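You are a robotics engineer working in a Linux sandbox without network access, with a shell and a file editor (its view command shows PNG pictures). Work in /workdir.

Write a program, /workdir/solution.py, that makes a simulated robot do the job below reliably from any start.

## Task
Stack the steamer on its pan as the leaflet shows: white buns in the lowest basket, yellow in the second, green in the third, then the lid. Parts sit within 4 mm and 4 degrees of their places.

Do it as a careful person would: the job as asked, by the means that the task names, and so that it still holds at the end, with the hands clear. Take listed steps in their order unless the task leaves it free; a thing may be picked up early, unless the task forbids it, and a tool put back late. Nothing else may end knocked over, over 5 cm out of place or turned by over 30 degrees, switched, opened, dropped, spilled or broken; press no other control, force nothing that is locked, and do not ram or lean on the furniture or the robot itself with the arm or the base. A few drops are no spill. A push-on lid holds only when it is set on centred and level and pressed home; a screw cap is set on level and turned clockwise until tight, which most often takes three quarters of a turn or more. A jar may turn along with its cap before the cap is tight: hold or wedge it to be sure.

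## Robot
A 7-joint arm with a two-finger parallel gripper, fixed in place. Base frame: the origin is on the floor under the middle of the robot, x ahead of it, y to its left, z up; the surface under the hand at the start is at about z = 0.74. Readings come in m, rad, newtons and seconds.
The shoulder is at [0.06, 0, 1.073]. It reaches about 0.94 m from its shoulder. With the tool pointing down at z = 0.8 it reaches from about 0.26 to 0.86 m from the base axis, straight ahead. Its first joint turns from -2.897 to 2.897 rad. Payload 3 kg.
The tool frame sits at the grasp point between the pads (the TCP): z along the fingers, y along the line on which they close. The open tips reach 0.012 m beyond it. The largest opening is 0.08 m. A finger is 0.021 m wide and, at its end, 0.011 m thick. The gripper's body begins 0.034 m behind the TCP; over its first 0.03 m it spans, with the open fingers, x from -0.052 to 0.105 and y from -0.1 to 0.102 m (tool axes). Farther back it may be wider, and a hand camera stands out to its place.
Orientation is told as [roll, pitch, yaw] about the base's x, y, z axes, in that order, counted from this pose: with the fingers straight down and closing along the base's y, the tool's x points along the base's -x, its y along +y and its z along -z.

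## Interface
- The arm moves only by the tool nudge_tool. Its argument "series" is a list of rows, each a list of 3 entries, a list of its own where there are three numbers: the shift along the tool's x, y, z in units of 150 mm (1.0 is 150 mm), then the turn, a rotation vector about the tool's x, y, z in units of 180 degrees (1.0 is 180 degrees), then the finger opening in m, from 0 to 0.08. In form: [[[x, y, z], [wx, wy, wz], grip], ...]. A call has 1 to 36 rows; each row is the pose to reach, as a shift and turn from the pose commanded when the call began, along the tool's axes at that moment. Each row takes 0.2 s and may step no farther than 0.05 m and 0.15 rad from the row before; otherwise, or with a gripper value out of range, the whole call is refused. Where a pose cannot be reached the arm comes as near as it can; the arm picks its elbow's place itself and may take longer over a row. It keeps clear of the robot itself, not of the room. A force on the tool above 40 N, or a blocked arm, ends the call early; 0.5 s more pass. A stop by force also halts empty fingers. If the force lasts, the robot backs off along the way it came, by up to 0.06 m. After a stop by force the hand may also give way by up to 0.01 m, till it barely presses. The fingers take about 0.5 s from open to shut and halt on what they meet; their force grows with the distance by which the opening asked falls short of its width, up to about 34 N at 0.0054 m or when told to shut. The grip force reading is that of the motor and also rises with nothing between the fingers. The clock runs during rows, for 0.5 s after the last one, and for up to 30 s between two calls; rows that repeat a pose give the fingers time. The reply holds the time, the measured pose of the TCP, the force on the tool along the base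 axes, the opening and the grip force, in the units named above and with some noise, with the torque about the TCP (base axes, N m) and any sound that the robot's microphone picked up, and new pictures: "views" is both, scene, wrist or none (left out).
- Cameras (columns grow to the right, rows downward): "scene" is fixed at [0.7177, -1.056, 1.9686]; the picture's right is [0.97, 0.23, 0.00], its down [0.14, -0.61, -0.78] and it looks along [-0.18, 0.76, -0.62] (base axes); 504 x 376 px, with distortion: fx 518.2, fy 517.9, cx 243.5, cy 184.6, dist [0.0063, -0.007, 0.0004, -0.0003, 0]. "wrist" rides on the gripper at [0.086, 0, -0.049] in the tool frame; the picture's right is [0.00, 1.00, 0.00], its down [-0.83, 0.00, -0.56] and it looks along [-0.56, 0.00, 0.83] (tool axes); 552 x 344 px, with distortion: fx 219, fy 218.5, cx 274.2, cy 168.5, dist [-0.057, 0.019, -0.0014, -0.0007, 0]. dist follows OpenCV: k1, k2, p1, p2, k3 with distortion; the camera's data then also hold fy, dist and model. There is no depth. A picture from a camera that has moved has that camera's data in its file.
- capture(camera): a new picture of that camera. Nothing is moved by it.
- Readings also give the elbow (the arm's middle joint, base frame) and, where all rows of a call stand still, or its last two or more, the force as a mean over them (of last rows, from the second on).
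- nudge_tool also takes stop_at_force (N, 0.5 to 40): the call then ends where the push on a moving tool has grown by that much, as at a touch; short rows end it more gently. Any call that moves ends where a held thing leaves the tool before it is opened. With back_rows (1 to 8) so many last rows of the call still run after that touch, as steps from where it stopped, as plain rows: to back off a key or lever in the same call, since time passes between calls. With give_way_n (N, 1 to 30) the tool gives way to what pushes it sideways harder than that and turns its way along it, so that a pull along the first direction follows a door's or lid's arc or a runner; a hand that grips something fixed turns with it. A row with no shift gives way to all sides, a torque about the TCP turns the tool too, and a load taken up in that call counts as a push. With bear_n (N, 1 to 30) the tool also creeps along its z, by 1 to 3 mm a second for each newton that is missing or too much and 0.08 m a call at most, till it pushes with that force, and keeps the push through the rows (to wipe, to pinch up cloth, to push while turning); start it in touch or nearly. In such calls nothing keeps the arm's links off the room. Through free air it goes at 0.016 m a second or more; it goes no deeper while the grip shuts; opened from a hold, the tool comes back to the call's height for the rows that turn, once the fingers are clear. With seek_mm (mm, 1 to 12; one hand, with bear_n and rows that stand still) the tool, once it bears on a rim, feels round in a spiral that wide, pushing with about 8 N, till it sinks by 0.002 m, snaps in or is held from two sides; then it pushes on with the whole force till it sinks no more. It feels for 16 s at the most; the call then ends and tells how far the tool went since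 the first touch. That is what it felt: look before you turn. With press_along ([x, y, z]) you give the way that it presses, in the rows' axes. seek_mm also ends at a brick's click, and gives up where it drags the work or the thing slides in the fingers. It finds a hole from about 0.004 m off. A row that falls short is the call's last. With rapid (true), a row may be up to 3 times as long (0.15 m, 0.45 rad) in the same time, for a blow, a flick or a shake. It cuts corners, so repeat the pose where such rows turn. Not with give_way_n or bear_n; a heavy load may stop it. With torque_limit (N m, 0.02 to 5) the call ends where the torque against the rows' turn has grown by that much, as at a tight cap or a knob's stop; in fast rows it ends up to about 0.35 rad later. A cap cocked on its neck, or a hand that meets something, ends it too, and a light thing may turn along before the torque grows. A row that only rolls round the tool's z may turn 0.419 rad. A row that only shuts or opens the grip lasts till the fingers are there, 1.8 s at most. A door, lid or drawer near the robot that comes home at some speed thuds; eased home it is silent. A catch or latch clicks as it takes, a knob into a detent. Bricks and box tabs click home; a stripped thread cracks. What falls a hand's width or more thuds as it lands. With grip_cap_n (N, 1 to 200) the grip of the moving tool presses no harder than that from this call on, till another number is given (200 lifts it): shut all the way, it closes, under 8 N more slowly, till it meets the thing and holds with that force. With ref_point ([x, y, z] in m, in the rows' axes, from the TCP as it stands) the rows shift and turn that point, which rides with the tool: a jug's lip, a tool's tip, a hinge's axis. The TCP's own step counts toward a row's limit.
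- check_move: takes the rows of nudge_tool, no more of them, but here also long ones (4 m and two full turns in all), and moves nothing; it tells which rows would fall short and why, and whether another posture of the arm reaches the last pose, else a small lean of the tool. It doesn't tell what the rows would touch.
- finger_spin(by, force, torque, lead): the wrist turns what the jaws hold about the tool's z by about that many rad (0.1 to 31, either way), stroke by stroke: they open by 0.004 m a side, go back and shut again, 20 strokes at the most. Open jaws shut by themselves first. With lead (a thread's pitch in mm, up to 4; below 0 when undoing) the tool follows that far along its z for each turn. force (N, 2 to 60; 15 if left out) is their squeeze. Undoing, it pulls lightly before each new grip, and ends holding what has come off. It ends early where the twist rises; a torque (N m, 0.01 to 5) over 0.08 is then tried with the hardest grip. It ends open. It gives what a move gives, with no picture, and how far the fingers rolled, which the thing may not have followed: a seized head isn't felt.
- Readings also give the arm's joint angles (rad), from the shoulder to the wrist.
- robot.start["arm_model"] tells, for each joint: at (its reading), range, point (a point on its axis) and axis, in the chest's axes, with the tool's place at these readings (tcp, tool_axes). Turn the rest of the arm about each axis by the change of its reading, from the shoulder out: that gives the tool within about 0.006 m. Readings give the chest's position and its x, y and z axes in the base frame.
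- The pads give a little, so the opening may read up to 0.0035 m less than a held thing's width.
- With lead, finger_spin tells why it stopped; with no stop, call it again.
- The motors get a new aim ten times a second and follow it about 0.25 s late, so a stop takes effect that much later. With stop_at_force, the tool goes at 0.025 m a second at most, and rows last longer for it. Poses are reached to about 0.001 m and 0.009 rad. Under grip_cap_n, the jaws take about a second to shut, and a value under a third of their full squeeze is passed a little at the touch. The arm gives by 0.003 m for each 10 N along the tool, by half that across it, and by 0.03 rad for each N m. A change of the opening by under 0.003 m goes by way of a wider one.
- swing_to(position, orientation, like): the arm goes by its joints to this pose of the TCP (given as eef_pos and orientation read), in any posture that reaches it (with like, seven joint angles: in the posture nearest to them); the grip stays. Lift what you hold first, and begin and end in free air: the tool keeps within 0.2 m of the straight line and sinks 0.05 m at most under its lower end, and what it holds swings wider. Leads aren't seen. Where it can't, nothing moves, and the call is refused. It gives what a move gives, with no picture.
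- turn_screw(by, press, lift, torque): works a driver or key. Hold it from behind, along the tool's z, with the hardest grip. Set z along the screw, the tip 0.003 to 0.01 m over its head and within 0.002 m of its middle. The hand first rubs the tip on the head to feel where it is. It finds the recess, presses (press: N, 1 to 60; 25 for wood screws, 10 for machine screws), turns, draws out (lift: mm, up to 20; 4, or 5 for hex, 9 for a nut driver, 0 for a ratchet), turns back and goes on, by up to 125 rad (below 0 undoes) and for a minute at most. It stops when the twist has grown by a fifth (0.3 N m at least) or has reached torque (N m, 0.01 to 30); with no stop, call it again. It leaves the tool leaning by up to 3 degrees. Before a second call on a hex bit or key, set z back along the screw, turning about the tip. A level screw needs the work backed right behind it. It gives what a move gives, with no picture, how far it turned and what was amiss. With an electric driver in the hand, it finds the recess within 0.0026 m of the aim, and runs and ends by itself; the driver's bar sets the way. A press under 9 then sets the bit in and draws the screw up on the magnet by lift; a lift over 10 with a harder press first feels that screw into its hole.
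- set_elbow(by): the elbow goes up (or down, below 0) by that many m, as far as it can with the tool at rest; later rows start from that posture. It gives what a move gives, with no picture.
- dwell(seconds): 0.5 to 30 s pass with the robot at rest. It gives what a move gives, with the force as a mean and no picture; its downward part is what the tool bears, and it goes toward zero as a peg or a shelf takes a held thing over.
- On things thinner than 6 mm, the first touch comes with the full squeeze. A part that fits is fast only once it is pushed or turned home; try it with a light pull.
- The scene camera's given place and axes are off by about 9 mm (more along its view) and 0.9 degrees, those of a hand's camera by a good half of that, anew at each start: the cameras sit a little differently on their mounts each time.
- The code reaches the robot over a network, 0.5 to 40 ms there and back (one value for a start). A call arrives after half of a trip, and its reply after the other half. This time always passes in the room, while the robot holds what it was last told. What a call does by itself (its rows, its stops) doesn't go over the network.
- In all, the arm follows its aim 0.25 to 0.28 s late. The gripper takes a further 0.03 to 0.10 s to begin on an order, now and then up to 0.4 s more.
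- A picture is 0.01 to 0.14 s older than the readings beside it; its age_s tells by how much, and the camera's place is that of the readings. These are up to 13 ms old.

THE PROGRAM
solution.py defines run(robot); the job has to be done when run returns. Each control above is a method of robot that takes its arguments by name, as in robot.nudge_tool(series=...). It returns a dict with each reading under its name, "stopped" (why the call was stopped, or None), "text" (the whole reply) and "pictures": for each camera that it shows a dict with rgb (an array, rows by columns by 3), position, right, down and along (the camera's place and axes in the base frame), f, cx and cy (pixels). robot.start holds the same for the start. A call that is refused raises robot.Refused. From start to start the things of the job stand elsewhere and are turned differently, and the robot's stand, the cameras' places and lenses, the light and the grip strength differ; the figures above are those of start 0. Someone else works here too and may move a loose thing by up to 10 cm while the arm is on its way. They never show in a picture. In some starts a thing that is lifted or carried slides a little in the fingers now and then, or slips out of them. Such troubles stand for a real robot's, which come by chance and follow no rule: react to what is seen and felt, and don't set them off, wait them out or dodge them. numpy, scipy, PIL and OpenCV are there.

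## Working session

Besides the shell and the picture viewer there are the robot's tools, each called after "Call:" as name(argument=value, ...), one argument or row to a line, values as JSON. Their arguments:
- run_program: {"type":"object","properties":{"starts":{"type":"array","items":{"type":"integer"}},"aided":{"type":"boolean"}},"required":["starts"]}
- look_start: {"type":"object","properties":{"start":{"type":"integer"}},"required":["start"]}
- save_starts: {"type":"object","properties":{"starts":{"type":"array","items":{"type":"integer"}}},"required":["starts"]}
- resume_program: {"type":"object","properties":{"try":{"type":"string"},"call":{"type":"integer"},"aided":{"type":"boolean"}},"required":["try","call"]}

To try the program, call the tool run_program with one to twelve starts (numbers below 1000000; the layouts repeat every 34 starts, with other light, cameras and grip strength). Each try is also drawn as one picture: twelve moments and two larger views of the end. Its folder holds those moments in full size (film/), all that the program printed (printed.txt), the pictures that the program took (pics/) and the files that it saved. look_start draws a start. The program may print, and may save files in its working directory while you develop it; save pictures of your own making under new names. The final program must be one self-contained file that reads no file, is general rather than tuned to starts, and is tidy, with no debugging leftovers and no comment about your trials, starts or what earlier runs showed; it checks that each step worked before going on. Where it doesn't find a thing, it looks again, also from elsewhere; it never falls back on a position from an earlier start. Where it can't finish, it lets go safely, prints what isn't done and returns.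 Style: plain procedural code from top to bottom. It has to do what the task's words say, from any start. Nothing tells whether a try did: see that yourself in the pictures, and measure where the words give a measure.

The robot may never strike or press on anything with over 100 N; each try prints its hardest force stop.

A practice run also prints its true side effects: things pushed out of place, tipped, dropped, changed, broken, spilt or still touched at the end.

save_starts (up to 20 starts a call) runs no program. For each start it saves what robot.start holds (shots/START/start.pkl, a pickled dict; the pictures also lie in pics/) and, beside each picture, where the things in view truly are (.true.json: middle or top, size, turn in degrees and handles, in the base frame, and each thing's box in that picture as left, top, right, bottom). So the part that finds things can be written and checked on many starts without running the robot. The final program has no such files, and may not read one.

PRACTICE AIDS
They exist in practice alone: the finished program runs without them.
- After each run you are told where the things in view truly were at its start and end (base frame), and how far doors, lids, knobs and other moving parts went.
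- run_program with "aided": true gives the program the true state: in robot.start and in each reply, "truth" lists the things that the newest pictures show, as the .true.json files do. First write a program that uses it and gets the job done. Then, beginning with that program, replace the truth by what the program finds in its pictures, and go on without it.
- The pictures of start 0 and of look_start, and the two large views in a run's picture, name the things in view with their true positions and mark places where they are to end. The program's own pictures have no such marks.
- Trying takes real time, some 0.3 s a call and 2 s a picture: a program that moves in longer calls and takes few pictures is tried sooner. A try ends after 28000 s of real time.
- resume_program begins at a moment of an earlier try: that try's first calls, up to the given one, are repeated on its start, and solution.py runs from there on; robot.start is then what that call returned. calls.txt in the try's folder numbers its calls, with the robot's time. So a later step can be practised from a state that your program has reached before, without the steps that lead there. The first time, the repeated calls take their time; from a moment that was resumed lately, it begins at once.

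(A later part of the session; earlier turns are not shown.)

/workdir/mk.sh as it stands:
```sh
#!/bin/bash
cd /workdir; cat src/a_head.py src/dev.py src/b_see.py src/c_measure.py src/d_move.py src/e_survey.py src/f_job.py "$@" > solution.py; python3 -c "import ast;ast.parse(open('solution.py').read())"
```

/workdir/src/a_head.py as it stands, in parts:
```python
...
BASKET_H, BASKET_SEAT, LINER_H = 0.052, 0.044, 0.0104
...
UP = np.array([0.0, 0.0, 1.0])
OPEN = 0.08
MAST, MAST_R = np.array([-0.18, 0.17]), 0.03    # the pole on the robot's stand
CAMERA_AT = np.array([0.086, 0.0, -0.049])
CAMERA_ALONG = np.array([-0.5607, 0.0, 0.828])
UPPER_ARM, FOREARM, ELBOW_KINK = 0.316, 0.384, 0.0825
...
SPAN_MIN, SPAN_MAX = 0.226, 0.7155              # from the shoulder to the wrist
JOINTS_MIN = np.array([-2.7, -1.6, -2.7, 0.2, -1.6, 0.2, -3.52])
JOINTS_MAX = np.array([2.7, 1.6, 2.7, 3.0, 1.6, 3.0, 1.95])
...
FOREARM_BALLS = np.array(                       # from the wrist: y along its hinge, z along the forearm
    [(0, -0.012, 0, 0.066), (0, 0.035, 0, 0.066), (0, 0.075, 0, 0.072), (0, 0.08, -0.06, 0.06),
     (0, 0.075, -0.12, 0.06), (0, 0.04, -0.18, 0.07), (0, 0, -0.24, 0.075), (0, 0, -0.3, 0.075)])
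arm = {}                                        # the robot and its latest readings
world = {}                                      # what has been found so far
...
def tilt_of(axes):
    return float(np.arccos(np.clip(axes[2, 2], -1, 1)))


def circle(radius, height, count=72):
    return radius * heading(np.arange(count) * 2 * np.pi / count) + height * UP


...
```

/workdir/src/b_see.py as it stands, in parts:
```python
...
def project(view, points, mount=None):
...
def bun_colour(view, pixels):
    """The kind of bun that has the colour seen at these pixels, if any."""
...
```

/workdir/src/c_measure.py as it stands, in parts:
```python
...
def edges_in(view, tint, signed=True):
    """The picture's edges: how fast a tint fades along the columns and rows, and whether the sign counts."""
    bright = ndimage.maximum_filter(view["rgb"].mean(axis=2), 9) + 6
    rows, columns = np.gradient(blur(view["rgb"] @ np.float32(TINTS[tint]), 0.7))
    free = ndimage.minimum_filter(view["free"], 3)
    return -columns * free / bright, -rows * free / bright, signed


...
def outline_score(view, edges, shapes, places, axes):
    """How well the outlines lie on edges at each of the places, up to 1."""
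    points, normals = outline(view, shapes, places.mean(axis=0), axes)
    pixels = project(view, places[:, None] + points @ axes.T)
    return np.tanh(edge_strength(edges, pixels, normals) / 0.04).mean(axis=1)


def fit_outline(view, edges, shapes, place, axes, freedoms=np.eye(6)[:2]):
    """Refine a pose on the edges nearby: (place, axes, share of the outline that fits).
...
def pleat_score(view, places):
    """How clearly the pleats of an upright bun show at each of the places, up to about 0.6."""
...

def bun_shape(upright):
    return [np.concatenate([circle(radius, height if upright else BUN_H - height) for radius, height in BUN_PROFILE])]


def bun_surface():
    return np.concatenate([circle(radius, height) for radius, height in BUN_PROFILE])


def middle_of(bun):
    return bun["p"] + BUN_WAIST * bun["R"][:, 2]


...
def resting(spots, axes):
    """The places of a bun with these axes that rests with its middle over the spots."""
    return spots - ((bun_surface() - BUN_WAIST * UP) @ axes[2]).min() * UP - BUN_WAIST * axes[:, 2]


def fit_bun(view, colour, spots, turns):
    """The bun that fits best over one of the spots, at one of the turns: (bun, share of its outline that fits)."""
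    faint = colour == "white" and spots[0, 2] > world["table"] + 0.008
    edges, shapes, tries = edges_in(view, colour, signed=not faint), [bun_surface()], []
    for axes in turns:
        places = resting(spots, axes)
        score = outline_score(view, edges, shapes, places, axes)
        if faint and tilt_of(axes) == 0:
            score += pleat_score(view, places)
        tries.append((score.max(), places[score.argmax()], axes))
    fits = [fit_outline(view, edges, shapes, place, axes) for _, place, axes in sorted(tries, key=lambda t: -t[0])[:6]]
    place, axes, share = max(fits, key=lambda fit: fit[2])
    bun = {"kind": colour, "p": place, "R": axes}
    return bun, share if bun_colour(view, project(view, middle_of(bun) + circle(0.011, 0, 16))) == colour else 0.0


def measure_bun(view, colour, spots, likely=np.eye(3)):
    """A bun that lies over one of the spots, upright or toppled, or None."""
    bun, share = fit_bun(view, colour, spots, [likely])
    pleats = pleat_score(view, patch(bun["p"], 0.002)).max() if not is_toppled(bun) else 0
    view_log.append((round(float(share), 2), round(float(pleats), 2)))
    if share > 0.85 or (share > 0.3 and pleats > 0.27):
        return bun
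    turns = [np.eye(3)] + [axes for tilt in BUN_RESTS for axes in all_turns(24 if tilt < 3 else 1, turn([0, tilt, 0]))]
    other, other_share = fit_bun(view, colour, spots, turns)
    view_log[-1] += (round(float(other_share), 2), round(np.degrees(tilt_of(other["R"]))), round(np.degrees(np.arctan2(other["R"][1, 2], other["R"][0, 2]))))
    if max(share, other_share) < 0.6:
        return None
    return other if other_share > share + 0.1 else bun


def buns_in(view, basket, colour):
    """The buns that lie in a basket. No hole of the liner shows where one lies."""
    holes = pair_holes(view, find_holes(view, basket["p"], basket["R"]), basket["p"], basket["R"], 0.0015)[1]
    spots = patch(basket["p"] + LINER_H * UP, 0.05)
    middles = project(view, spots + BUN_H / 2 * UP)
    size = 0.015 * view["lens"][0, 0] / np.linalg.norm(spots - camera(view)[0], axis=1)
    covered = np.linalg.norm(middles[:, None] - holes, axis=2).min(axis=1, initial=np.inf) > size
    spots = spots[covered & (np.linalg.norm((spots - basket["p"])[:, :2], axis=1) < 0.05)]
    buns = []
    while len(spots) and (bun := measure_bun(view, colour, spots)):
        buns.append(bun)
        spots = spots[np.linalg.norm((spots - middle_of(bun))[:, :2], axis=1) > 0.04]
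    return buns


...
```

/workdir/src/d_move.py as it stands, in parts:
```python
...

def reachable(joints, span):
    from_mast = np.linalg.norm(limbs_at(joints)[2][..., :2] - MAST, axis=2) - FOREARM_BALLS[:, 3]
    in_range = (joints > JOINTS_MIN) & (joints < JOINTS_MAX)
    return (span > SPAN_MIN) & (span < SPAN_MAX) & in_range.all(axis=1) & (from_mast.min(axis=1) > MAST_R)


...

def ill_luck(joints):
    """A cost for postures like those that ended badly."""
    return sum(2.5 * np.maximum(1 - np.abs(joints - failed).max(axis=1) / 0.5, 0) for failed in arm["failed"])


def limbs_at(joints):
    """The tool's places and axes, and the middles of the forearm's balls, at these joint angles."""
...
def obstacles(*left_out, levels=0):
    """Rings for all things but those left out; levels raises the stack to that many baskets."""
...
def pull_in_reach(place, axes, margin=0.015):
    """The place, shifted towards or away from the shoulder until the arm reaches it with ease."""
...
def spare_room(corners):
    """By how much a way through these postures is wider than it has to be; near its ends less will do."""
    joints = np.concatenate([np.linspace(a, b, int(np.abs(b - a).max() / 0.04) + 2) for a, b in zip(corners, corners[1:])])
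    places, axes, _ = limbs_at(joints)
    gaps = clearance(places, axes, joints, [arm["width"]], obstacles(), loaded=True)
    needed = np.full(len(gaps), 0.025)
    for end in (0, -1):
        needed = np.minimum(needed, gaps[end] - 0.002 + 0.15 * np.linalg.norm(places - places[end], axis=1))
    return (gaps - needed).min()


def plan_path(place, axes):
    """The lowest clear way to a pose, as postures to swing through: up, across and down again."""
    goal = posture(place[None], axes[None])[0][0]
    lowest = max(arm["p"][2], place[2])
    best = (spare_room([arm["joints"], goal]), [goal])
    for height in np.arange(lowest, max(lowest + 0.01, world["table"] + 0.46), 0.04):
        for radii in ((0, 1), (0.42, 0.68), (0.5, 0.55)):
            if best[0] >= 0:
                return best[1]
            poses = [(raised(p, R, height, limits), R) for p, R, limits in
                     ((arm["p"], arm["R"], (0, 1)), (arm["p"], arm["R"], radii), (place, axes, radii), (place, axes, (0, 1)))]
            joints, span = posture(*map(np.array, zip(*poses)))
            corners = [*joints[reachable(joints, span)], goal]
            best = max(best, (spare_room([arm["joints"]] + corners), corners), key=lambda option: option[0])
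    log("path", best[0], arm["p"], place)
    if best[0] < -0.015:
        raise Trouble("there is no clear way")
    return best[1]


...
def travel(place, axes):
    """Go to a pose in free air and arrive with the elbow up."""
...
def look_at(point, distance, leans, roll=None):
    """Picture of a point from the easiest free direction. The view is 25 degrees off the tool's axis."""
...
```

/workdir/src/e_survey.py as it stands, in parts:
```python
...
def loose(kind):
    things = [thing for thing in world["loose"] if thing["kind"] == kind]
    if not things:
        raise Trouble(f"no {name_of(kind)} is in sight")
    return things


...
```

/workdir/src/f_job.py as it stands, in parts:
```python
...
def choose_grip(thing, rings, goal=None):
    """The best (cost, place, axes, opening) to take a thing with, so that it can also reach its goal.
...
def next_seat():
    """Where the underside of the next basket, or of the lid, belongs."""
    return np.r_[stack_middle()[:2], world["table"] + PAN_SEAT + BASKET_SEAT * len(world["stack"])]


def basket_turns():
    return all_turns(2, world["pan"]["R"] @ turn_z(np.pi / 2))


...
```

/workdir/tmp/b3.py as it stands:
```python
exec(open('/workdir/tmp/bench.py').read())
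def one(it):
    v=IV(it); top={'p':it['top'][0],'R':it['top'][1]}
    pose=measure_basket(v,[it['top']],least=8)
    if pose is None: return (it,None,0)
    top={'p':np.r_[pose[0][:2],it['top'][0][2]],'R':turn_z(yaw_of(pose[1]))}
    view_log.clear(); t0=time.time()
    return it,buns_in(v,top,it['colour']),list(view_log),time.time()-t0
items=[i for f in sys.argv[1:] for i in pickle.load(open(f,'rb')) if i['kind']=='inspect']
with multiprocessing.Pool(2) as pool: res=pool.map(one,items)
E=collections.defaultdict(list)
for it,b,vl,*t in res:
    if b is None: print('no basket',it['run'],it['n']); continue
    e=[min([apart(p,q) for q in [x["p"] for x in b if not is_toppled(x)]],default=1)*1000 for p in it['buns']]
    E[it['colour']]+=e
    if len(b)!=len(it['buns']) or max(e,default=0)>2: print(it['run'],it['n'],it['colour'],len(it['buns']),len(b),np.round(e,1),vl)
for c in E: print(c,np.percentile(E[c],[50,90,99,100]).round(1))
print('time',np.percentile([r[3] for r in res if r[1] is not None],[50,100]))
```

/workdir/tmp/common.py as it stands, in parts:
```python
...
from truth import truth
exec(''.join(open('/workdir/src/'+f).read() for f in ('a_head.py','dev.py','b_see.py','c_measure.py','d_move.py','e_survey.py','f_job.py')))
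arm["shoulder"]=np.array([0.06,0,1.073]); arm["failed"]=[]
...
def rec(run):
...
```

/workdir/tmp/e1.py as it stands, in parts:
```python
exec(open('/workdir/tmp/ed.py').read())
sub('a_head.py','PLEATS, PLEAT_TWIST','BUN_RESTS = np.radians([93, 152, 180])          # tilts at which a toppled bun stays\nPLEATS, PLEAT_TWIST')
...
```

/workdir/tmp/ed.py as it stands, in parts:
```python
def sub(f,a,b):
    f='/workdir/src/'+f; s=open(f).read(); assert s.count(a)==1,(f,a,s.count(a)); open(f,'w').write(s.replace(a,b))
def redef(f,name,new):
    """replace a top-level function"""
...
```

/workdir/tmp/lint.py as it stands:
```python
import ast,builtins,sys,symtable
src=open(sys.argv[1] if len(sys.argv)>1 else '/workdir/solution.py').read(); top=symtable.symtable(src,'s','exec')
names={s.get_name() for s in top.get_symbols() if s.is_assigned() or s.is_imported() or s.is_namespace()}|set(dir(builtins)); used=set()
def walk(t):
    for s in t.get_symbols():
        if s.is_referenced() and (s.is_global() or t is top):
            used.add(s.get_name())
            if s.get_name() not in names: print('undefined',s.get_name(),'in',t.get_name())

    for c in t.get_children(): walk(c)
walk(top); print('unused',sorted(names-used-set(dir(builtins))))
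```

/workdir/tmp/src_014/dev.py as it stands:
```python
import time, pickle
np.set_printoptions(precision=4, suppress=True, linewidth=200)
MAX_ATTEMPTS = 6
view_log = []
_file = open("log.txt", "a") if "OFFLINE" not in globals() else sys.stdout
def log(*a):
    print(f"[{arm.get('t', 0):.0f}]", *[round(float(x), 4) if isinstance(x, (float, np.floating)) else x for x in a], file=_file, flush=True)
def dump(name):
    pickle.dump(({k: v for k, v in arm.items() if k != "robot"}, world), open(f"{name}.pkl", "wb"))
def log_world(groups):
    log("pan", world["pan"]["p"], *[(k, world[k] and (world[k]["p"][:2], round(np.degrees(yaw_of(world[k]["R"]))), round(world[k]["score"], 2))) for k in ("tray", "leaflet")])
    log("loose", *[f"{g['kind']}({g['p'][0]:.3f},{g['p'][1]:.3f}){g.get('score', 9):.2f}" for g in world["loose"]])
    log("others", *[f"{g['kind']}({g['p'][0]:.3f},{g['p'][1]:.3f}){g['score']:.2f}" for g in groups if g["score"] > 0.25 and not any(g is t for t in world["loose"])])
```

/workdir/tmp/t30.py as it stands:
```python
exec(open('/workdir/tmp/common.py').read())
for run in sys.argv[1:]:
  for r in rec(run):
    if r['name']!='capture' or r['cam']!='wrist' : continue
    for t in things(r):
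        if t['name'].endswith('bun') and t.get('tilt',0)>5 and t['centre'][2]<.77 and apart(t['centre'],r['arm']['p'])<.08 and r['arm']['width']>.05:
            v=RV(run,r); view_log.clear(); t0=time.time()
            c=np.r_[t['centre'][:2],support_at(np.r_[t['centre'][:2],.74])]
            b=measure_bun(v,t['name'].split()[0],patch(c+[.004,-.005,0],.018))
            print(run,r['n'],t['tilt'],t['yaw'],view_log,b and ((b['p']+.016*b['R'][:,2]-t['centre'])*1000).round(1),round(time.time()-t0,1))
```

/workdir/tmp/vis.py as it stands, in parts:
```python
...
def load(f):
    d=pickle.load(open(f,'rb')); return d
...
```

View /workdir/tmp/a.png

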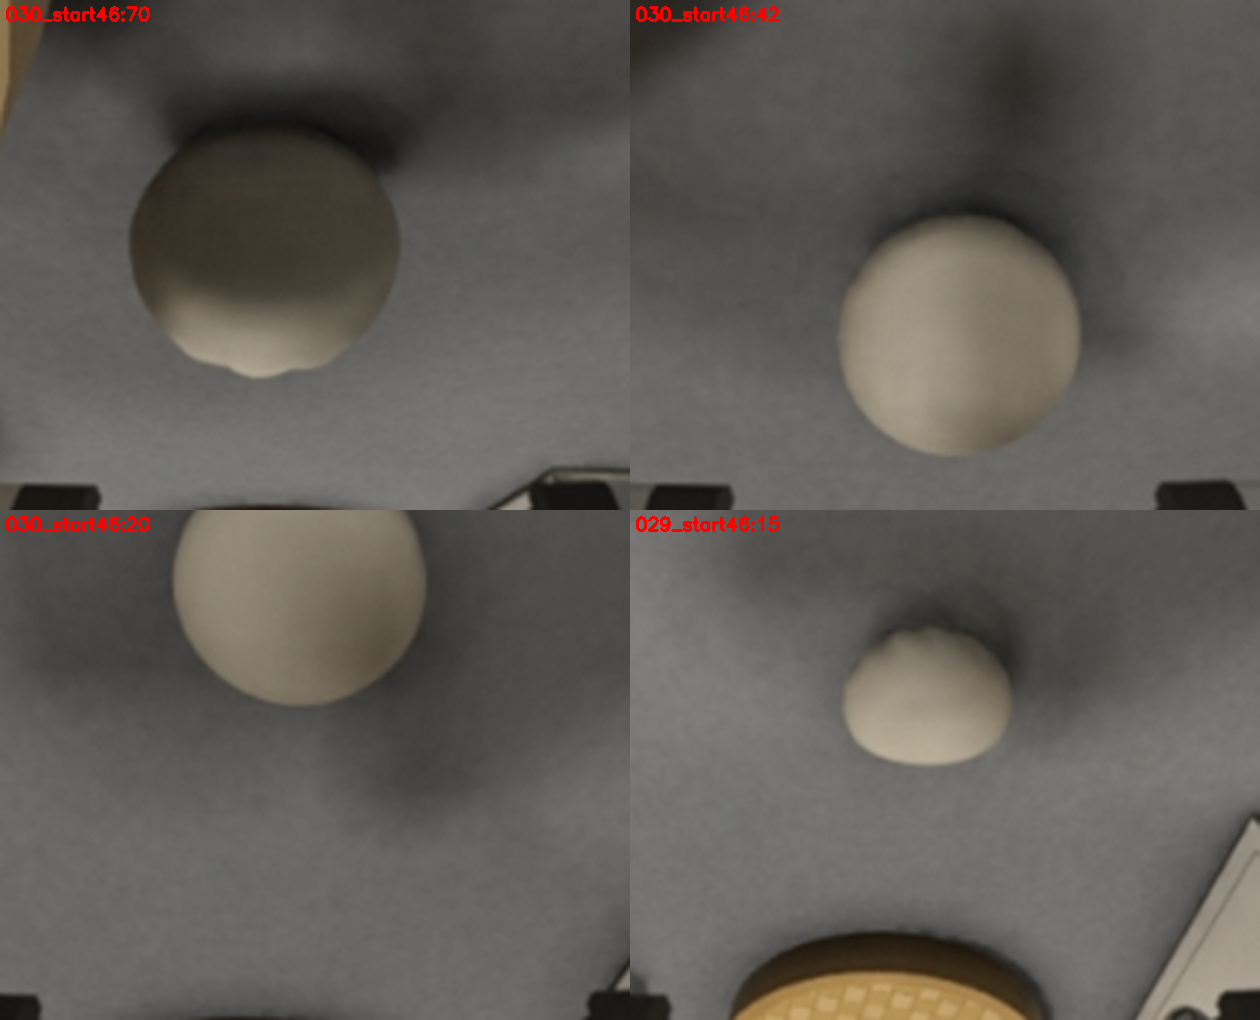

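```bash
cd /workdir; python3 - <<'E'
exec(open('tmp/ed.py').read())
redef('c_measure.py','bun_shape','')
redef('c_measure.py','fit_bun','''
def fit_bun(view, colour, spots, turns):
    """The bun that fits best over one of the spots, at one of the turns: (bun, share of its outline that fits)."""
    faint = colour == "white" and (spots[0, 2] > world["table"] + 0.008 or tilt_of(turns[-1]) > 0)
    edges, shapes, tries = edges_in(view, colour, signed=not faint), [bun_surface()], []
    for axes in turns:
        places = resting(spots, axes)
        score = outline_score(view, edges, shapes, places, axes)
        if faint and tilt_of(axes) == 0:
            score += pleat_score(view, places)
        tries.append((score.max(), places[score.argmax()], axes))
    fits = [fit_outline(view, edges, shapes, place, axes) for _, place, axes in sorted(tries, key=lambda t: -t[0])[:6]]
    place, axes, share = max(fits, key=lambda fit: fit[2])
    bun = {"kind": colour, "p": place, "R": axes}
    return bun, share if bun_colour(view, project(view, middle_of(bun) + circle(0.011, 0, 16))) == colour else 0.0
''')
sub('c_measure.py','''    if max(share, other_share) < 0.6:
        return None
    return other if other_share > share + 0.1 else bun
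''','''    if other_share > max(share + 0.1, 0.72):
        return other
    return bun if share > 0.6 else None
''')
sub('c_measure.py','while len(spots) and (bun :=','while len(buns) < 3 and len(spots) and (bun :=')
E
python3 tmp/t30.py 029_start46 030_start46 022_start46; time python3 tmp/b3.py tmp/ds1.pkl
```

```text
029_start46 15 152 44.0 [(0.58, 0.05, 0.88, 152, -165)] [ 0.3 -0.2  0.2] 2.3
030_start46 17 180 41.0 [(0.5, 0.11, 1.0, 180, 0)] [ 0.1 -0.3 -1.2] 1.9
030_start46 20 180 41.0 [(0.39, 0.1, 1.0, 152, 0)] [ 1.9 -0.4  0.2] 1.9
030_start46 42 152 47.0 [(0.47, 0.07, 0.96, 152, -15)] [-0.2 -0.1  0.2] 2.2
030_start46 70 93 85.0 [(0.31, 0.14, 0.78, 93, 15)] [0.3 0.5 0.4] 2.2
022_start46 207 180 -76.0 [(0.33, 0.13, 1.0, 180, 0)] [ 0.4  0.6 -1.1] 1.8
022_start46 211 180 -76.0 [(0.36, 0.13, 1.0, 180, 0)] [ 0.5 -0.4 -1.1] 1.6
022_start46 240 15 129.0 [(0.75, 0.2, 0.75, 0, 0)] [ 1.5  0.8 -4.1] 1.5
022_start46 242 15 129.0 [(0.75, 0.2, 0.75, 0, 0)] [ 1.2  0.7 -4.1] 1.4
021_start38 227 white 3 3 [2.  0.7 1.3] [(0.82, 0.5), (0.81, 0.44), (0.5, 0.54)]
021_start55 211 white 3 3 [2.3 0.7 0.6] [(0.43, 0.5), (0.82, 0.44), (0.65, 0.51)]
021_start55 215 white 3 3 [2.3 1.  0.7] [(0.46, 0.51), (0.82, 0.43), (0.69, 0.52)]
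022_start36 415 white 3 3 [1.8 0.9 2.1] [(0.65, 0.47), (0.58, 0.43), (0.53, 0.48)]
022_start46 123 white 3 3 [0.5 2.2 0.9] [(0.72, 0.54), (0.54, 0.55), (0.65, 0.52)]
022_start55 145 white 3 3 [2.2 1.1 0.1] [(0.83, 0.43), (0.54, 0.47), (0.67, 0.57)]
white [0.7 1.3 2.2 2.3]
yellow [0.5 1.  1.3 1.3]
green [0.6 1.1 1.4 1.5]
time [1.1053 4.1854]
real	2m2.117s
user	3m4.350s
sys	0m51.773s
```

```bash
cd /workdir; ./mk.sh; python3 tmp/lint.py
```

```text
unused ['copy', 'run', 'time']
```

Call:
run_program(
  starts=[65,77,80,70,83,97],
  aided=true,
)

```text
start 65: the program ran to its end; ended at 756 s after 484 calls; force stops 0; side effects: none; picture: runs/031_start65/film.png
truly, at the start (base frame, m): steamer pan middle [0.552, 0.085, 0.775], turned -45.0 degrees; steamer basket middle [0.396, 0.199, 0.766], turned -49.0 degrees; white bun middle [0.676, -0.018, 0.76], turned 158.0 degrees; white bun middle [0.803, 0.016, 0.76], turned 16.0 degrees; white bun middle [0.911, 0.111, 0.756], turned 61.0 degrees; steamer basket middle [0.305, 0.466, 0.766], turned 151.0 degrees; yellow bun middle [0.705, -0.166, 0.756], turned 101.0 degrees; yellow bun middle [0.937, -0.116, 0.756], turned -63.0 degrees; yellow bun middle [0.893, 0.001, 0.76], turned -42.0 degrees; steamer basket middle [0.56, 0.365, 0.766], turned 37.0 degrees; green bun middle [0.809, -0.239, 0.756], turned 79.0 degrees; green bun middle [0.601, -0.079, 0.756], turned 10.0 degrees; green bun middle [0.826, 0.177, 0.756], turned -173.0 degrees; woven lid middle [0.706, 0.237, 0.763], turned -45.0 degrees; handwheel middle [0.23, 0.704, 0.761], turned -45.0 degrees
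truly, at the end (base frame, m): steamer pan middle [0.552, 0.085, 0.775], turned -45.0 degrees; steamer basket middle [0.552, 0.085, 0.828], turned -45.0 degrees; steamer basket middle [0.553, 0.086, 0.916], turned 135.0 degrees; steamer basket middle [0.552, 0.086, 0.872], turned -45.0 degrees; woven lid middle [0.553, 0.086, 0.957], turned -45.0 degrees
The steamer is stacked.

start 77: the program ran to its end; ended at 811 s after 526 calls; force stops 0; side effects: none; picture: runs/031_start77/film.png
truly, at the start (base frame, m): steamer pan middle [0.29, 0.399, 0.775], turned -5.0 degrees; steamer basket middle [0.077, 0.36, 0.766], turned 8.0 degrees; white bun middle [0.445, 0.43, 0.76], turned 0.0 degrees; white bun middle [0.674, 0.422, 0.756], turned -168.0 degrees; white bun middle [0.585, 0.57, 0.76], turned 100.0 degrees; steamer basket middle [-0.168, 0.533, 0.766], turned 59.0 degrees; yellow bun middle [0.516, 0.326, 0.756], turned -28.0 degrees; yellow bun middle [0.473, 0.665, 0.756], turned -165.0 degrees; yellow bun middle [0.445, 0.57, 0.76], turned 117.0 degrees; steamer basket middle [0.084, 0.568, 0.766], turned 78.0 degrees; green bun middle [0.609, 0.324, 0.756], turned 146.0 degrees; green bun middle [0.53, 0.445, 0.76], turned 3.0 degrees; green bun middle [0.566, 0.707, 0.756], turned -164.0 degrees; woven lid middle [0.282, 0.617, 0.763], turned 0.0 degrees
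truly, at the end (base frame, m): steamer pan middle [0.29, 0.399, 0.775], turned -5.0 degrees; steamer basket middle [0.29, 0.398, 0.828], turned -6.0 degrees; steamer basket middle [0.29, 0.399, 0.916], turned -5.0 degrees; steamer basket middle [0.289, 0.399, 0.872], turned -5.0 degrees; woven lid middle [0.29, 0.399, 0.957], turned -6.0 degrees
Looking again: the yellow bun slipped out.
Looking again: the yellow bun slipped out.
The steamer is stacked.

start 80: the program ran to its end; ended at 639 s after 414 calls; force stops 0; side effects: none; picture: runs/031_start80/film.png
truly, at the start (base frame, m): steamer pan middle [0.233, 0.386, 0.775], turned 3.0 degrees; steamer basket middle [0.046, 0.39, 0.766], turned -2.0 degrees; white bun middle [0.407, 0.321, 0.756], turned 114.0 degrees; white bun middle [0.415, 0.512, 0.76], turned -102.0 degrees; white bun middle [0.356, 0.66, 0.756], turned 166.0 degrees; steamer basket middle [-0.204, 0.459, 0.766], turned -141.0 degrees; yellow bun middle [0.38, 0.419, 0.76], turned -164.0 degrees; yellow bun middle [0.632, 0.326, 0.756], turned 158.0 degrees; yellow bun middle [0.418, 0.583, 0.76], turned 74.0 degrees; steamer basket middle [0.024, 0.584, 0.766], turned 84.0 degrees; green bun middle [0.493, 0.299, 0.756], turned 37.0 degrees; green bun middle [0.53, 0.577, 0.76], turned -104.0 degrees; green bun middle [0.478, 0.67, 0.756], turned 151.0 degrees; woven lid middle [0.227, 0.609, 0.763], turned -6.0 degrees; bun tray middle [0.465, 0.5, 0.746], turned 0.0 degrees
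truly, at the end (base frame, m): steamer pan middle [0.233, 0.386, 0.775], turned 3.0 degrees; steamer basket middle [0.232, 0.386, 0.828], turned 3.0 degrees; steamer basket middle [0.232, 0.386, 0.916], turned -177.0 degrees; steamer basket middle [0.232, 0.386, 0.872], turned 3.0 degrees; woven lid middle [0.232, 0.386, 0.957], turned 3.0 degrees
The steamer is stacked.

start 70: the program ran to its end; ended at 790 s after 498 calls; force stops 0; side effects: none; picture: runs/031_start70/film.png
truly, at the start (base frame, m): steamer pan middle [0.293, 0.384, 0.775], turned -1.0 degrees; steamer basket middle [0.081, 0.374, 0.766], turned -11.0 degrees; white bun middle [0.429, 0.329, 0.756], turned 117.0 degrees; white bun middle [0.53, 0.331, 0.756], turned 174.0 degrees; white bun middle [0.585, 0.57, 0.76], turned 100.0 degrees; steamer basket middle [-0.213, 0.43, 0.766], turned -86.0 degrees; yellow bun middle [0.6, 0.418, 0.76], turned 50.0 degrees; yellow bun middle [0.685, 0.537, 0.756], turned -59.0 degrees; yellow bun middle [0.489, 0.573, 0.76], turned 148.0 degrees; steamer basket middle [0.082, 0.585, 0.766], turned 83.0 degrees; green bun middle [0.625, 0.318, 0.756], turned 178.0 degrees; green bun middle [0.504, 0.432, 0.76], turned -92.0 degrees; woven lid middle [0.301, 0.601, 0.763], turned -8.0 degrees
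truly, at the end (base frame, m): steamer pan middle [0.293, 0.384, 0.775], turned -1.0 degrees; steamer basket middle [0.292, 0.385, 0.828], turned -1.0 degrees; steamer basket middle [-0.213, 0.43, 0.766], turned -86.0 degrees; yellow bun middle [0.259, 0.366, 0.872], turned 8.0 degrees; yellow bun middle [0.295, 0.419, 0.872], turned 158.0 degrees; steamer basket middle [0.293, 0.384, 0.872], turned -1.0 degrees; green bun middle [0.625, 0.318, 0.756], turned 178.0 degrees; green bun middle [0.504, 0.432, 0.76], turned -92.0 degrees; woven lid middle [0.301, 0.601, 0.763], turned -8.0 degrees; steel roller middle [-0.453, 0.412, 0.763], turned 90.0 degrees; wooden roller middle [-0.465, 0.346, 0.763], turned 90.0 degrees; wooden cradle middle [-0.465, 0.38, 0.746], turned 0.0 degrees; handwheel middle [-0.385, 0.61, 0.761], turned 0.0 degrees; finger guard middle [-0.465, 0.51, 0.75], turned 0.0 degrees
Looking again: the arm was held up.
Looking again: the arm was held up.
Looking again: the arm was held up.
Looking again: the arm was held up.
Looking again: the arm was held up.
Looking again: the arm was held up.
Looking again: the arm was held up.
Not done

start 83: the program ran to its end; ended at 646 s after 406 calls; force stops 0; side effects: none; picture: runs/031_start83/film.png
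truly, at the start (base frame, m): steamer pan middle [0.38, -0.193, 0.775], turned -86.0 degrees; steamer basket middle [0.378, 0.01, 0.766], turned -87.0 degrees; white bun middle [0.308, -0.54, 0.756], turned -168.0 degrees; white bun middle [0.308, -0.359, 0.756], turned -100.0 degrees; white bun middle [0.67, -0.385, 0.756], turned 34.0 degrees; steamer basket middle [0.454, 0.294, 0.766], turned 13.0 degrees; yellow bun middle [0.305, -0.46, 0.756], turned -30.0 degrees; yellow bun middle [0.413, -0.582, 0.756], turned -94.0 degrees; yellow bun middle [0.663, -0.518, 0.756], turned -121.0 degrees; steamer basket middle [0.563, 0.085, 0.766], turned -1.0 degrees; green bun middle [0.43, -0.485, 0.76], turned -56.0 degrees; green bun middle [0.534, -0.465, 0.76], turned -151.0 degrees; green bun middle [0.575, -0.379, 0.76], turned 74.0 degrees; woven lid middle [0.605, -0.206, 0.763], turned 178.0 degrees; bun tray middle [0.5, -0.415, 0.746], turned -90.0 degrees
truly, at the end (base frame, m): steamer pan middle [0.38, -0.193, 0.775], turned -86.0 degrees; steamer basket middle [0.38, -0.193, 0.828], turned -86.0 degrees; steamer basket middle [0.38, -0.194, 0.916], turned -85.0 degrees; steamer basket middle [0.38, -0.194, 0.872], turned -85.0 degrees; woven lid middle [0.379, -0.194, 0.957], turned -175.0 degrees
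The steamer is stacked.

start 97: the program ran to its end; ended at 709 s after 436 calls; force stops 0; side effects: none; picture: runs/031_start97/film.png
truly, at the start (base frame, m): steamer pan middle [0.28, 0.425, 0.775], turned -45.0 degrees; steamer basket middle [0.111, 0.529, 0.766], turned -39.0 degrees; white bun middle [0.422, 0.164, 0.756], turned -1.0 degrees; white bun middle [0.37, 0.238, 0.756], turned -113.0 degrees; white bun middle [0.568, 0.377, 0.76], turned -171.0 degrees; steamer basket middle [0.102, 0.851, 0.766], turned -36.0 degrees; yellow bun middle [0.448, 0.301, 0.76], turned 144.0 degrees; yellow bun middle [0.516, 0.124, 0.756], turned 34.0 degrees; yellow bun middle [0.62, 0.201, 0.756], turned 151.0 degrees; steamer basket middle [0.25, 0.698, 0.766], turned 60.0 degrees; green bun middle [0.506, 0.244, 0.76], turned -11.0 degrees; green bun middle [0.49, 0.443, 0.76], turned -21.0 degrees; green bun middle [0.601, 0.472, 0.756], turned -53.0 degrees; woven lid middle [0.428, 0.584, 0.763], turned -55.0 degrees; bun tray middle [0.506, 0.343, 0.746], turned -45.0 degrees
truly, at the end (base frame, m): steamer pan middle [0.28, 0.425, 0.775], turned -45.0 degrees; steamer basket middle [0.28, 0.425, 0.828], turned -45.0 degrees; steamer basket middle [0.28, 0.425, 0.916], turned -45.0 degrees; steamer basket middle [0.281, 0.426, 0.872], turned 135.0 degrees; woven lid middle [0.28, 0.424, 0.957], turned -45.0 degrees
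truly, parts that move: light switch rocker turns from -7 (shut) to 7 (open) degrees: -7 at the start, -7 to -7 on the way, -7 at the end
The steamer is stacked.
```

```bash
cd /workdir; grep -n -E "TROUBLE|REFUSED|stopped" runs/031_start70/log.txt | grep -v " 2$" | cut -c1-330 | head -30
```

```text
112:[453] #274 REFUSED it found no way there; nothing moved [ 2.1352  0.1349  0.005   2.3649  0.5323  0.641  -0.9085]
113:[453] #274 TROUBLE the arm was held up
122:[515] #313 REFUSED it found no way there; nothing moved [ 2.0953  0.1305  0.028   2.4332  0.553   0.4368 -1.608 ]
123:[515] #313 TROUBLE the arm was held up
140:[571] #350 REFUSED it found no way there; nothing moved [ 2.0931  0.1304  0.0295  2.4332  0.5524  0.4373 -1.6072]
141:[571] #350 TROUBLE the arm was held up
158:[628] #385 REFUSED it found no way there; nothing moved [ 2.0988  0.1306  0.0235  2.4331  0.5522  0.4359 -1.6072]
159:[628] #385 TROUBLE the arm was held up
176:[681] #420 REFUSED it found no way there; nothing moved [ 2.0964  0.1307  0.0255  2.4327  0.5501  0.439  -1.6051]
177:[681] #420 TROUBLE the arm was held up
194:[735] #456 REFUSED it found no way there; nothing moved [ 2.0625  0.1302  0.061   2.4331  0.5561  0.4407 -1.6075]
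195:[735] #456 TROUBLE the arm was held up
212:[790] #491 REFUSED it found no way there; nothing moved [ 2.0919  0.1312  0.0295  2.4332  0.5573  0.4389 -1.6139]
213:[790] #491 TROUBLE the arm was held up
```

View /workdir/runs/031_start70/film.png

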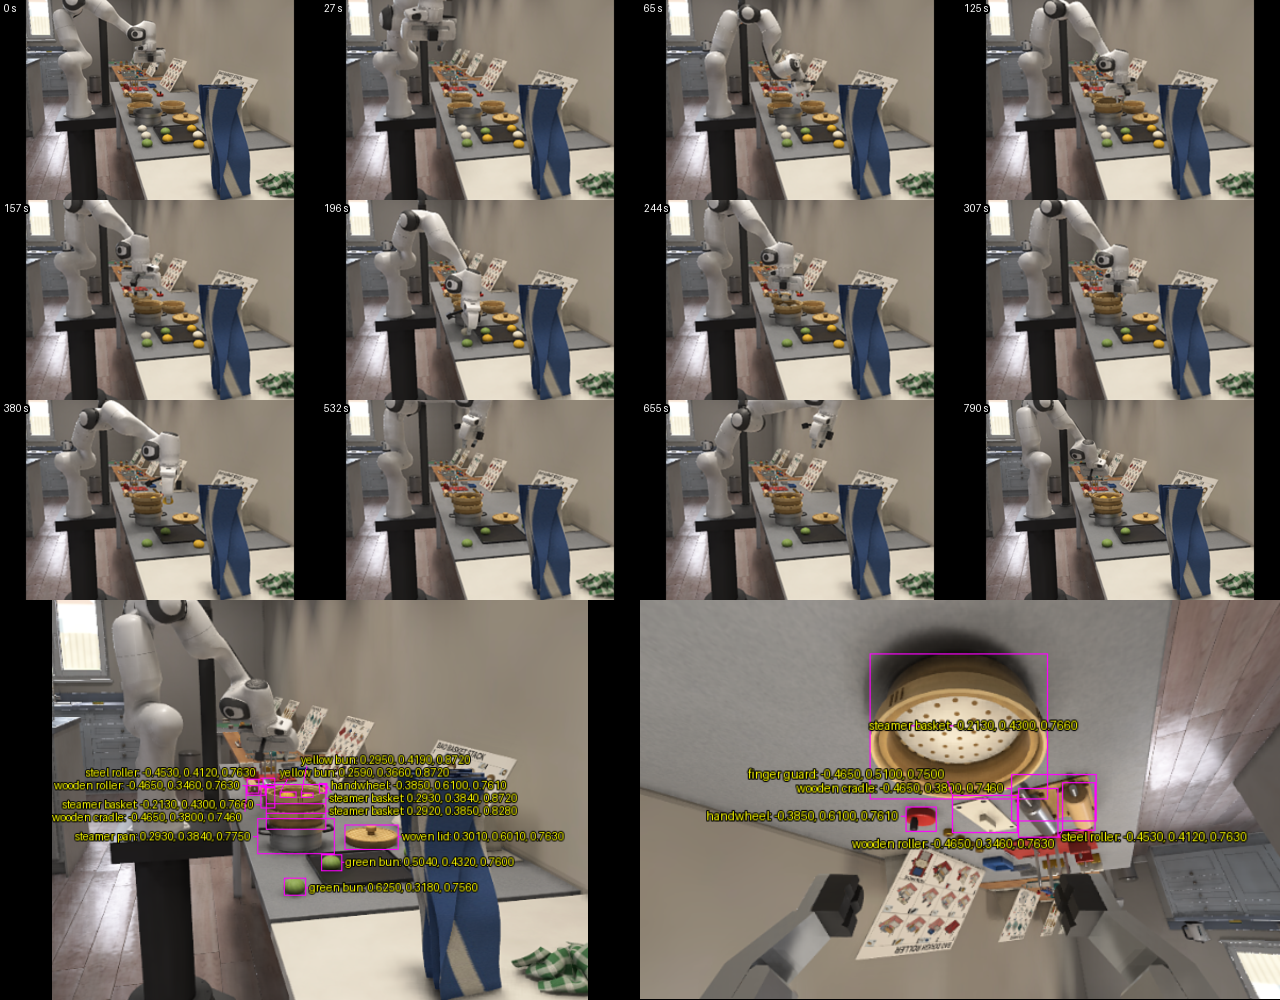

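```bash
cd /workdir; sed -n 100,125p runs/031_start70/log.txt | cut -c1-220; python3 - <<'E'
exec(open('/workdir/tmp/common.py').read())
R=rec('031_start70')
def mastgap(j):
    b=limbs_at(np.array(j)[None])[2][0]
    return (np.linalg.norm(b[:,:2]-MAST,axis=1)-FOREARM_BALLS[:,3]).round(3)
for r in R:
    if 262<=r['n']<=280 or 305<=r['n']<=316:
        print(r['n'],r['name'],r['by'][:4],np.round(r['reply'].get('joint angles',[]),2),np.round(r['reply'].get('eef_pos',[]),3), mastgap(r['reply']['joint angles']) if 'joint angles' in r['reply'] else '')
print(mastgap([ 2.1352,0.1349,0.005,2.3649,0.5323,0.641,-0.9085]),mastgap([2.0953,0.1305,0.028,2.4332,0.553,0.4368,-1.608]))
E
```

```text
joint angles: [0.958, -0.
[442] #266 SHORT [ 0.0004  0.0028 -0.0011] t: 441.6
eef_pos: [0.3171, 0.3718, 0.9395]
orientation: [0.002, 0.194, 2.513]
contact_force: [-0.6, -0.4, 0.3]
mean force: [0.05, 0.05, 0.15]
wrist_torque: [-0.02, 0.0, 0.01]
grip_width: 0.08
grip_for
[444] #269 inspect yellow [0.2943 0.4194 0.8563] 0.0009 [(0.9, 0.53), (0.81, 0.5), (1.0, 0.57)]
[444] #269 inspect yellow [0.2588 0.3656 0.8563] 0.0019 [(0.9, 0.53), (0.81, 0.5), (1.0, 0.57)]
[444] #269 inspect yellow [0.3236 0.3639 0.8563] 0.0007 [(0.9, 0.53), (0.81, 0.5), (1.0, 0.57)]
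[453] #274 REFUSED it found no way there; nothing moved [ 2.1352  0.1349  0.005   2.3649  0.5323  0.641  -0.9085]
[453] #274 TROUBLE the arm was held up
[466] #283 inspect yellow [0.2592 0.3654 0.8563] 0.0018 [(0.96, 0.51), (0.99, 0.54), (0.99, 0.56)]
[466] #283 inspect yellow [0.3239 0.3639 0.8563] 0.0007 [(0.96, 0.51), (0.99, 0.54), (0.99, 0.56)]
[466] #283 inspect yellow [0.2948 0.419  0.8563] 0.0015 [(0.96, 0.51), (0.99, 0.54), (0.99, 0.56)]
[490] #305 pan [0.2925 0.3837 0.7399] ('tray', (array([0.515 , 0.4987]), 0, 0.98)) ('leaflet', (array([0.3475, 0.7337]), 93, 0.89))
[490] #305 loose basket(-0.211,0.430)0.64 lid(0.302,0.600)1.00 green(0.505,0.431)1.00 green(0.624,0.317)1.00 green(0.450,0.665)1.00
[490] #305 others
[515] #313 stitches None 94.3804
[515] #313 grip basket 1.6039 [0.0615 0.0411 0.039 ] -56.25 0.0 0.036
[515] #313 REFUSED it found no way there; nothing moved [ 2.0953  0.1305  0.028   2.4332  0.553   0.4368 -1.608 ]
[515] #313 TROUBLE the arm was held up
[518] #314 SHORT [-0.0006  0.0015 -0.0272] t: 517.6
eef_pos: [-0.1295, 0.3831, 0.9738]
262 nudge_tool ['command', 'glide', 'put', 'add_bun'] [ 0.96  0.08  0.03  2.55 -0.38  0.55 -1.2 ] [0.317 0.369 0.877] [0.408 0.369 0.331 0.315 0.295 0.294 0.306 0.288]
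263 nudge_tool ['command', 'set_grip', 'release', 'put'] [ 0.96  0.08  0.03  2.55 -0.38  0.55 -1.2 ] [0.317 0.369 0.877] [0.408 0.369 0.331 0.315 0.295 0.294 0.306 0.288]
264 nudge_tool ['command', 'glide', 'rise', 'release'] [ 0.96  0.02  0.04  2.54 -0.34  0.61 -1.23] [0.317 0.369 0.9  ] [0.404 0.366 0.329 0.311 0.289 0.285 0.295 0.276]
265 nudge_tool ['command', 'glide', 'rise', 'release'] [ 0.96 -0.06  0.05  2.52 -0.29  0.72 -1.28] [0.317 0.372 0.94 ] [0.402 0.366 0.331 0.308 0.282 0.273 0.28  0.26 ]
266 nudge_tool ['command', 'set_grip', 'release', 'put'] [ 0.96 -0.06  0.05  2.52 -0.29  0.72 -1.28] [0.317 0.372 0.94 ] [0.402 0.366 0.33  0.307 0.281 0.273 0.28  0.26 ]
267 swing_to ['command', 'swing', 'travel', 'look_at'] [ 1.03 -0.06  0.14  2.52 -0.29  0.72 -1.22] [0.257 0.405 0.937] [0.363 0.325 0.289 0.267 0.243 0.239 0.25  0.234]
268 dwell ['command', 'photo', 'look_at', 'find_top_basket'] [ 1.03 -0.06  0.14  2.52 -0.29  0.72 -1.23] [0.257 0.405 0.937] [0.364 0.327 0.29  0.268 0.244 0.24  0.251 0.234]
269 capture ['photo', 'look_at', 'find_top_basket', 'inspect_buns'] [] [] 
270 swing_to ['command', 'swing', 'travel', 'look_at'] [ 1.15 -0.14  0.02  2.49 -0.26  0.83 -1.26] [0.257 0.404 0.977] [0.362 0.325 0.289 0.264 0.237 0.23  0.241 0.225]
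271 swing_to ['command', 'swing', 'travel', 'look_at'] [ 1.56  0.15  0.11  2.23 -0.2   0.93 -0.71] [0.027 0.505 0.932] [0.284 0.25  0.217 0.192 0.164 0.156 0.169 0.157]
272 swing_to ['command', 'swing', 'travel', 'look_at'] [ 2.17  0.44  0.01  1.98 -0.1   1.02 -0.2 ] [-0.243  0.46   0.867] [0.209 0.19  0.173 0.145 0.107 0.072 0.061 0.039]
273 dwell ['command', 'photo', 'look_at', 'find_basket'] [ 2.17  0.44  0.01  1.98 -0.1   1.02 -0.2 ] [-0.243  0.46   0.867] [0.209 0.19  0.173 0.145 0.107 0.072 0.061 0.039]
274 capture ['photo', 'look_at', 'find_basket', 'add_basket'] [] [] 
275 nudge_tool ['command', 'glide', 'rise', 'free_hand'] [ 2.15  0.32  0.04  1.95 -0.1   1.16 -0.21] [-0.245  0.458  0.938] [0.207 0.189 0.173 0.139 0.095 0.055 0.046 0.029]
276 nudge_tool ['command', 'set_grip', 'free_hand'] [ 2.15  0.32  0.04  1.95 -0.1   1.16 -0.21] [-0.245  0.458  0.938] [0.207 0.189 0.173 0.139 0.095 0.055 0.046 0.029]
277 swing_to ['command', 'swing', 'travel', 'look_at'] [ 1.57  0.22  0.06  2.11 -0.1   1.06 -0.24] [0.041 0.519 0.938] [0.321 0.291 0.262 0.234 0.201 0.185 0.19  0.173]
278 swing_to ['command', 'swing', 'travel', 'look_at'] [ 1.14  0.1  -0.07  2.28 -0.07  0.94 -0.28] [0.3   0.424 0.937] [0.439 0.411 0.383 0.356 0.324 0.304 0.301 0.276]
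279 dwell ['command', 'photo', 'look_at', 'find_top_basket'] [ 1.14  0.1  -0.07  2.28 -0.07  0.94 -0.28] [0.3   0.424 0.937] [0.439 0.411 0.383 0.356 0.324 0.304 0.301 0.276]
280 capture ['photo', 'look_at', 'find_top_basket', 'inspect_buns'] [] [] 
305 capture ['photo', 'view_from', 'sweep', 'survey'] [] [] 
306 swing_to ['command', 'swing', 'travel', 'look_at'] [ 1.22  0.52  0.04  1.45 -0.01  1.49  0.03] [0.257 0.602 1.013] [0.538 0.516 0.494 0.453 0.405 0.365 0.343 0.304]
307 swing_to ['command', 'swing', 'travel', 'look_at'] [ 2.06  0.45  0.07  1.96 -0.02  1.02  0.05] [-0.233  0.469  0.866] [0.222 0.204 0.188 0.16  0.122 0.089 0.081 0.061]
308 dwell ['command', 'photo', 'look_at', 'find_basket'] [ 2.06  0.45  0.07  1.96 -0.02  1.02  0.05] [-0.233  0.469  0.866] [0.222 0.204 0.188 0.16  0.122 0.089 0.081 0.061]
309 capture ['photo', 'look_at', 'find_basket', 'add_basket'] [] [] 
310 swing_to ['command', 'swing', 'travel', 'look_at'] [ 1.98  0.14  0.14  2.36  0.55  0.64 -0.76] [-0.234  0.427  0.915] [0.129 0.123 0.119 0.098 0.065 0.036 0.047 0.051]
311 swing_to ['command', 'swing', 'travel', 'look_at'] [ 2.04 -0.17  0.06  2.77  1.1   0.27 -1.55] [-0.129  0.382  0.931] [0.063 0.054 0.051 0.044 0.03  0.037 0.078 0.099]
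312 dwell ['command', 'photo', 'look_at', 'find_basket'] [ 2.04 -0.18  0.06  2.77  1.1   0.27 -1.56] [-0.129  0.382  0.931] [0.063 0.054 0.051 0.043 0.03  0.037 0.078 0.099]
313 capture ['photo', 'look_at', 'find_basket', 'add_basket'] [] [] 
314 nudge_tool ['command', 'glide', 'rise', 'free_hand'] [ 2.22 -0.32 -0.18  2.8   0.7   0.31 -1.22] [-0.13   0.383  0.974] [0.083 0.053 0.029 0.026 0.03  0.067 0.122 0.149]
315 nudge_tool ['command', 'set_grip', 'free_hand'] [ 2.22 -0.32 -0.18  2.8   0.7   0.31 -1.22] [-0.13   0.383  0.974] [0.083 0.053 0.029 0.026 0.03  0.067 0.122 0.149]
316 swing_to ['command', 'swing', 'travel', 'look_at'] [ 1.69 -0.19 -0.09  2.66  0.2   0.52 -1.22] [0.039 0.442 0.957] [0.221 0.186 0.155 0.14  0.124 0.133 0.164 0.167]
[0.121 0.115 0.112 0.09  0.056 0.025 0.036 0.04 ] [0.112 0.104 0.1   0.082 0.051 0.026 0.041 0.046]
```

```bash
cd /workdir; python3 - <<'E'
exec(open('tmp/ed.py').read())
redef('d_move.py','reachable','''
def from_mast(joints):
    """The gap between the forearm and the mast."""
    return (np.linalg.norm(limbs_at(joints)[2][..., :2] - MAST, axis=2) - FOREARM_BALLS[:, 3]).min(axis=1) - MAST_R


def reachable(joints, span):
    in_range = (joints > JOINTS_MIN) & (joints < JOINTS_MAX)
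    return (span > SPAN_MIN) & (span < SPAN_MAX) & in_range.all(axis=1) & (from_mast(joints) > 0)
''')
redef('d_move.py','ill_luck','''
def unease(joints):
    """A cost for postures near the mast, and for those like the ones that ended badly."""
    likeness = [np.maximum(1 - np.abs(joints - failed).max(axis=1) / 0.5, 0) for failed in arm["failed"]]
    return 30 * np.maximum(0.04 - from_mast(joints), 0) + 2.5 * sum(likeness)
''')
sub('d_move.py','ill_luck(joints)','unease(joints)')
sub('f_job.py','ill_luck(joints)','unease(joints)')
sub('d_move.py','''    return (gaps - needed).min()
''','''    mast = from_mast(joints)
    return min((gaps - needed).min(), 3 * (mast.min() - min(mast[0] - 0.002, mast[-1] - 0.002, 0.005)))
''')
sub('d_move.py','''            corners = [*joints[reachable(joints, span)], goal]''','''            joints[1:3, 0] = np.minimum(joints[1:3, 0], CLEAR_OF_MAST)
            corners = [*joints[reachable(joints, span)], goal]''')
sub('a_head.py','''MAST, MAST_R = np.array([-0.18, 0.17]), 0.03    # the pole on the robot's stand
''','''MAST, MAST_R = np.array([-0.18, 0.17]), 0.03    # the pole on the robot's stand
CLEAR_OF_MAST = 1.7                             # up to this turn of the first joint
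''')
E
cat > tmp/t31.py <<'E'
exec(open('/workdir/tmp/common.py').read())
a,w=pickle.load(open('/workdir/runs/031_start70/trouble1.pkl','rb')); arm.update(a); world.update(w); arm['failed']=[]
class Fake:
    Refused=KeyError
def swing(place,axes,joints):
    print('   swing',place.round(3),joints.round(2),from_mast(joints[None]).round(3)); arm.update(p=place,R=axes,joints=joints,aim=(place,axes))
def photo(): return None
b=loose('basket')[0]
R=[r for r in rec('031_start70') if r['n']==305][0]; arm.update(R['arm']); arm['failed']=[]
print('liner'); look_at(b["p"] + LINER_H * UP, 0.19, (0.3,0.1,-0.1), None)
for roll in (None,.8,-.8,0):
    print('stitch',roll); look_at(b["p"] + 0.04 * UP, 0.25, (-0.48, -0.35, -0.2), roll)
    keep=dict(arm)
    cost, offset, axes, opening = choose_grip(b, obstacles(b), (next_seat(),basket_turns()[0],2)); print('grip',cost)
    pose=b["R"]@axes; travel(pull_in_reach(b["p"] + b["R"] @ offset + 0.07 * UP, pose, margin=0.001), pose)
    arm.update(keep)
E
python3 tmp/t31.py
```

```text
liner
   swing [0.263 0.599 1.011] [ 1.22  0.5  -0.    1.48  0.08  1.46  0.19] [0.278]
   swing [-0.213  0.475  0.866] [2.06 0.42 0.   2.01 0.17 0.98 0.37] [0.041]
stitch None
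   swing [-0.117  0.413  0.931] [ 1.93 -0.09  0.    2.63  0.91  0.53 -1.83] [0.043]
grip 1.747144029437417
   swing [-0.233  0.501  0.849] [ 2.1   0.43  0.    2.11  0.    0.6  -1.32] [0.028]
stitch 0.8
   swing [-0.117  0.413  0.931] [ 1.93 -0.09  0.    2.63  0.91  0.53 -1.83] [0.043]
grip 1.747144029437417
   swing [-0.233  0.501  0.849] [ 2.1   0.43  0.    2.11  0.    0.6  -1.32] [0.028]
stitch -0.8
   swing [-0.117  0.413  0.931] [ 1.93 -0.09  0.    2.63  0.91  0.53 -1.83] [0.043]
grip 1.747144029437417
   swing [-0.233  0.501  0.849] [ 2.1   0.43  0.    2.11  0.    0.6  -1.32] [0.028]
stitch 0
   swing [-0.117  0.413  0.931] [ 1.93 -0.09  0.    2.63  0.91  0.53 -1.83] [0.043]
grip 1.747144029437417
   swing [-0.233  0.501  0.849] [ 2.1   0.43  0.    2.11  0.    0.6  -1.32] [0.028]
```

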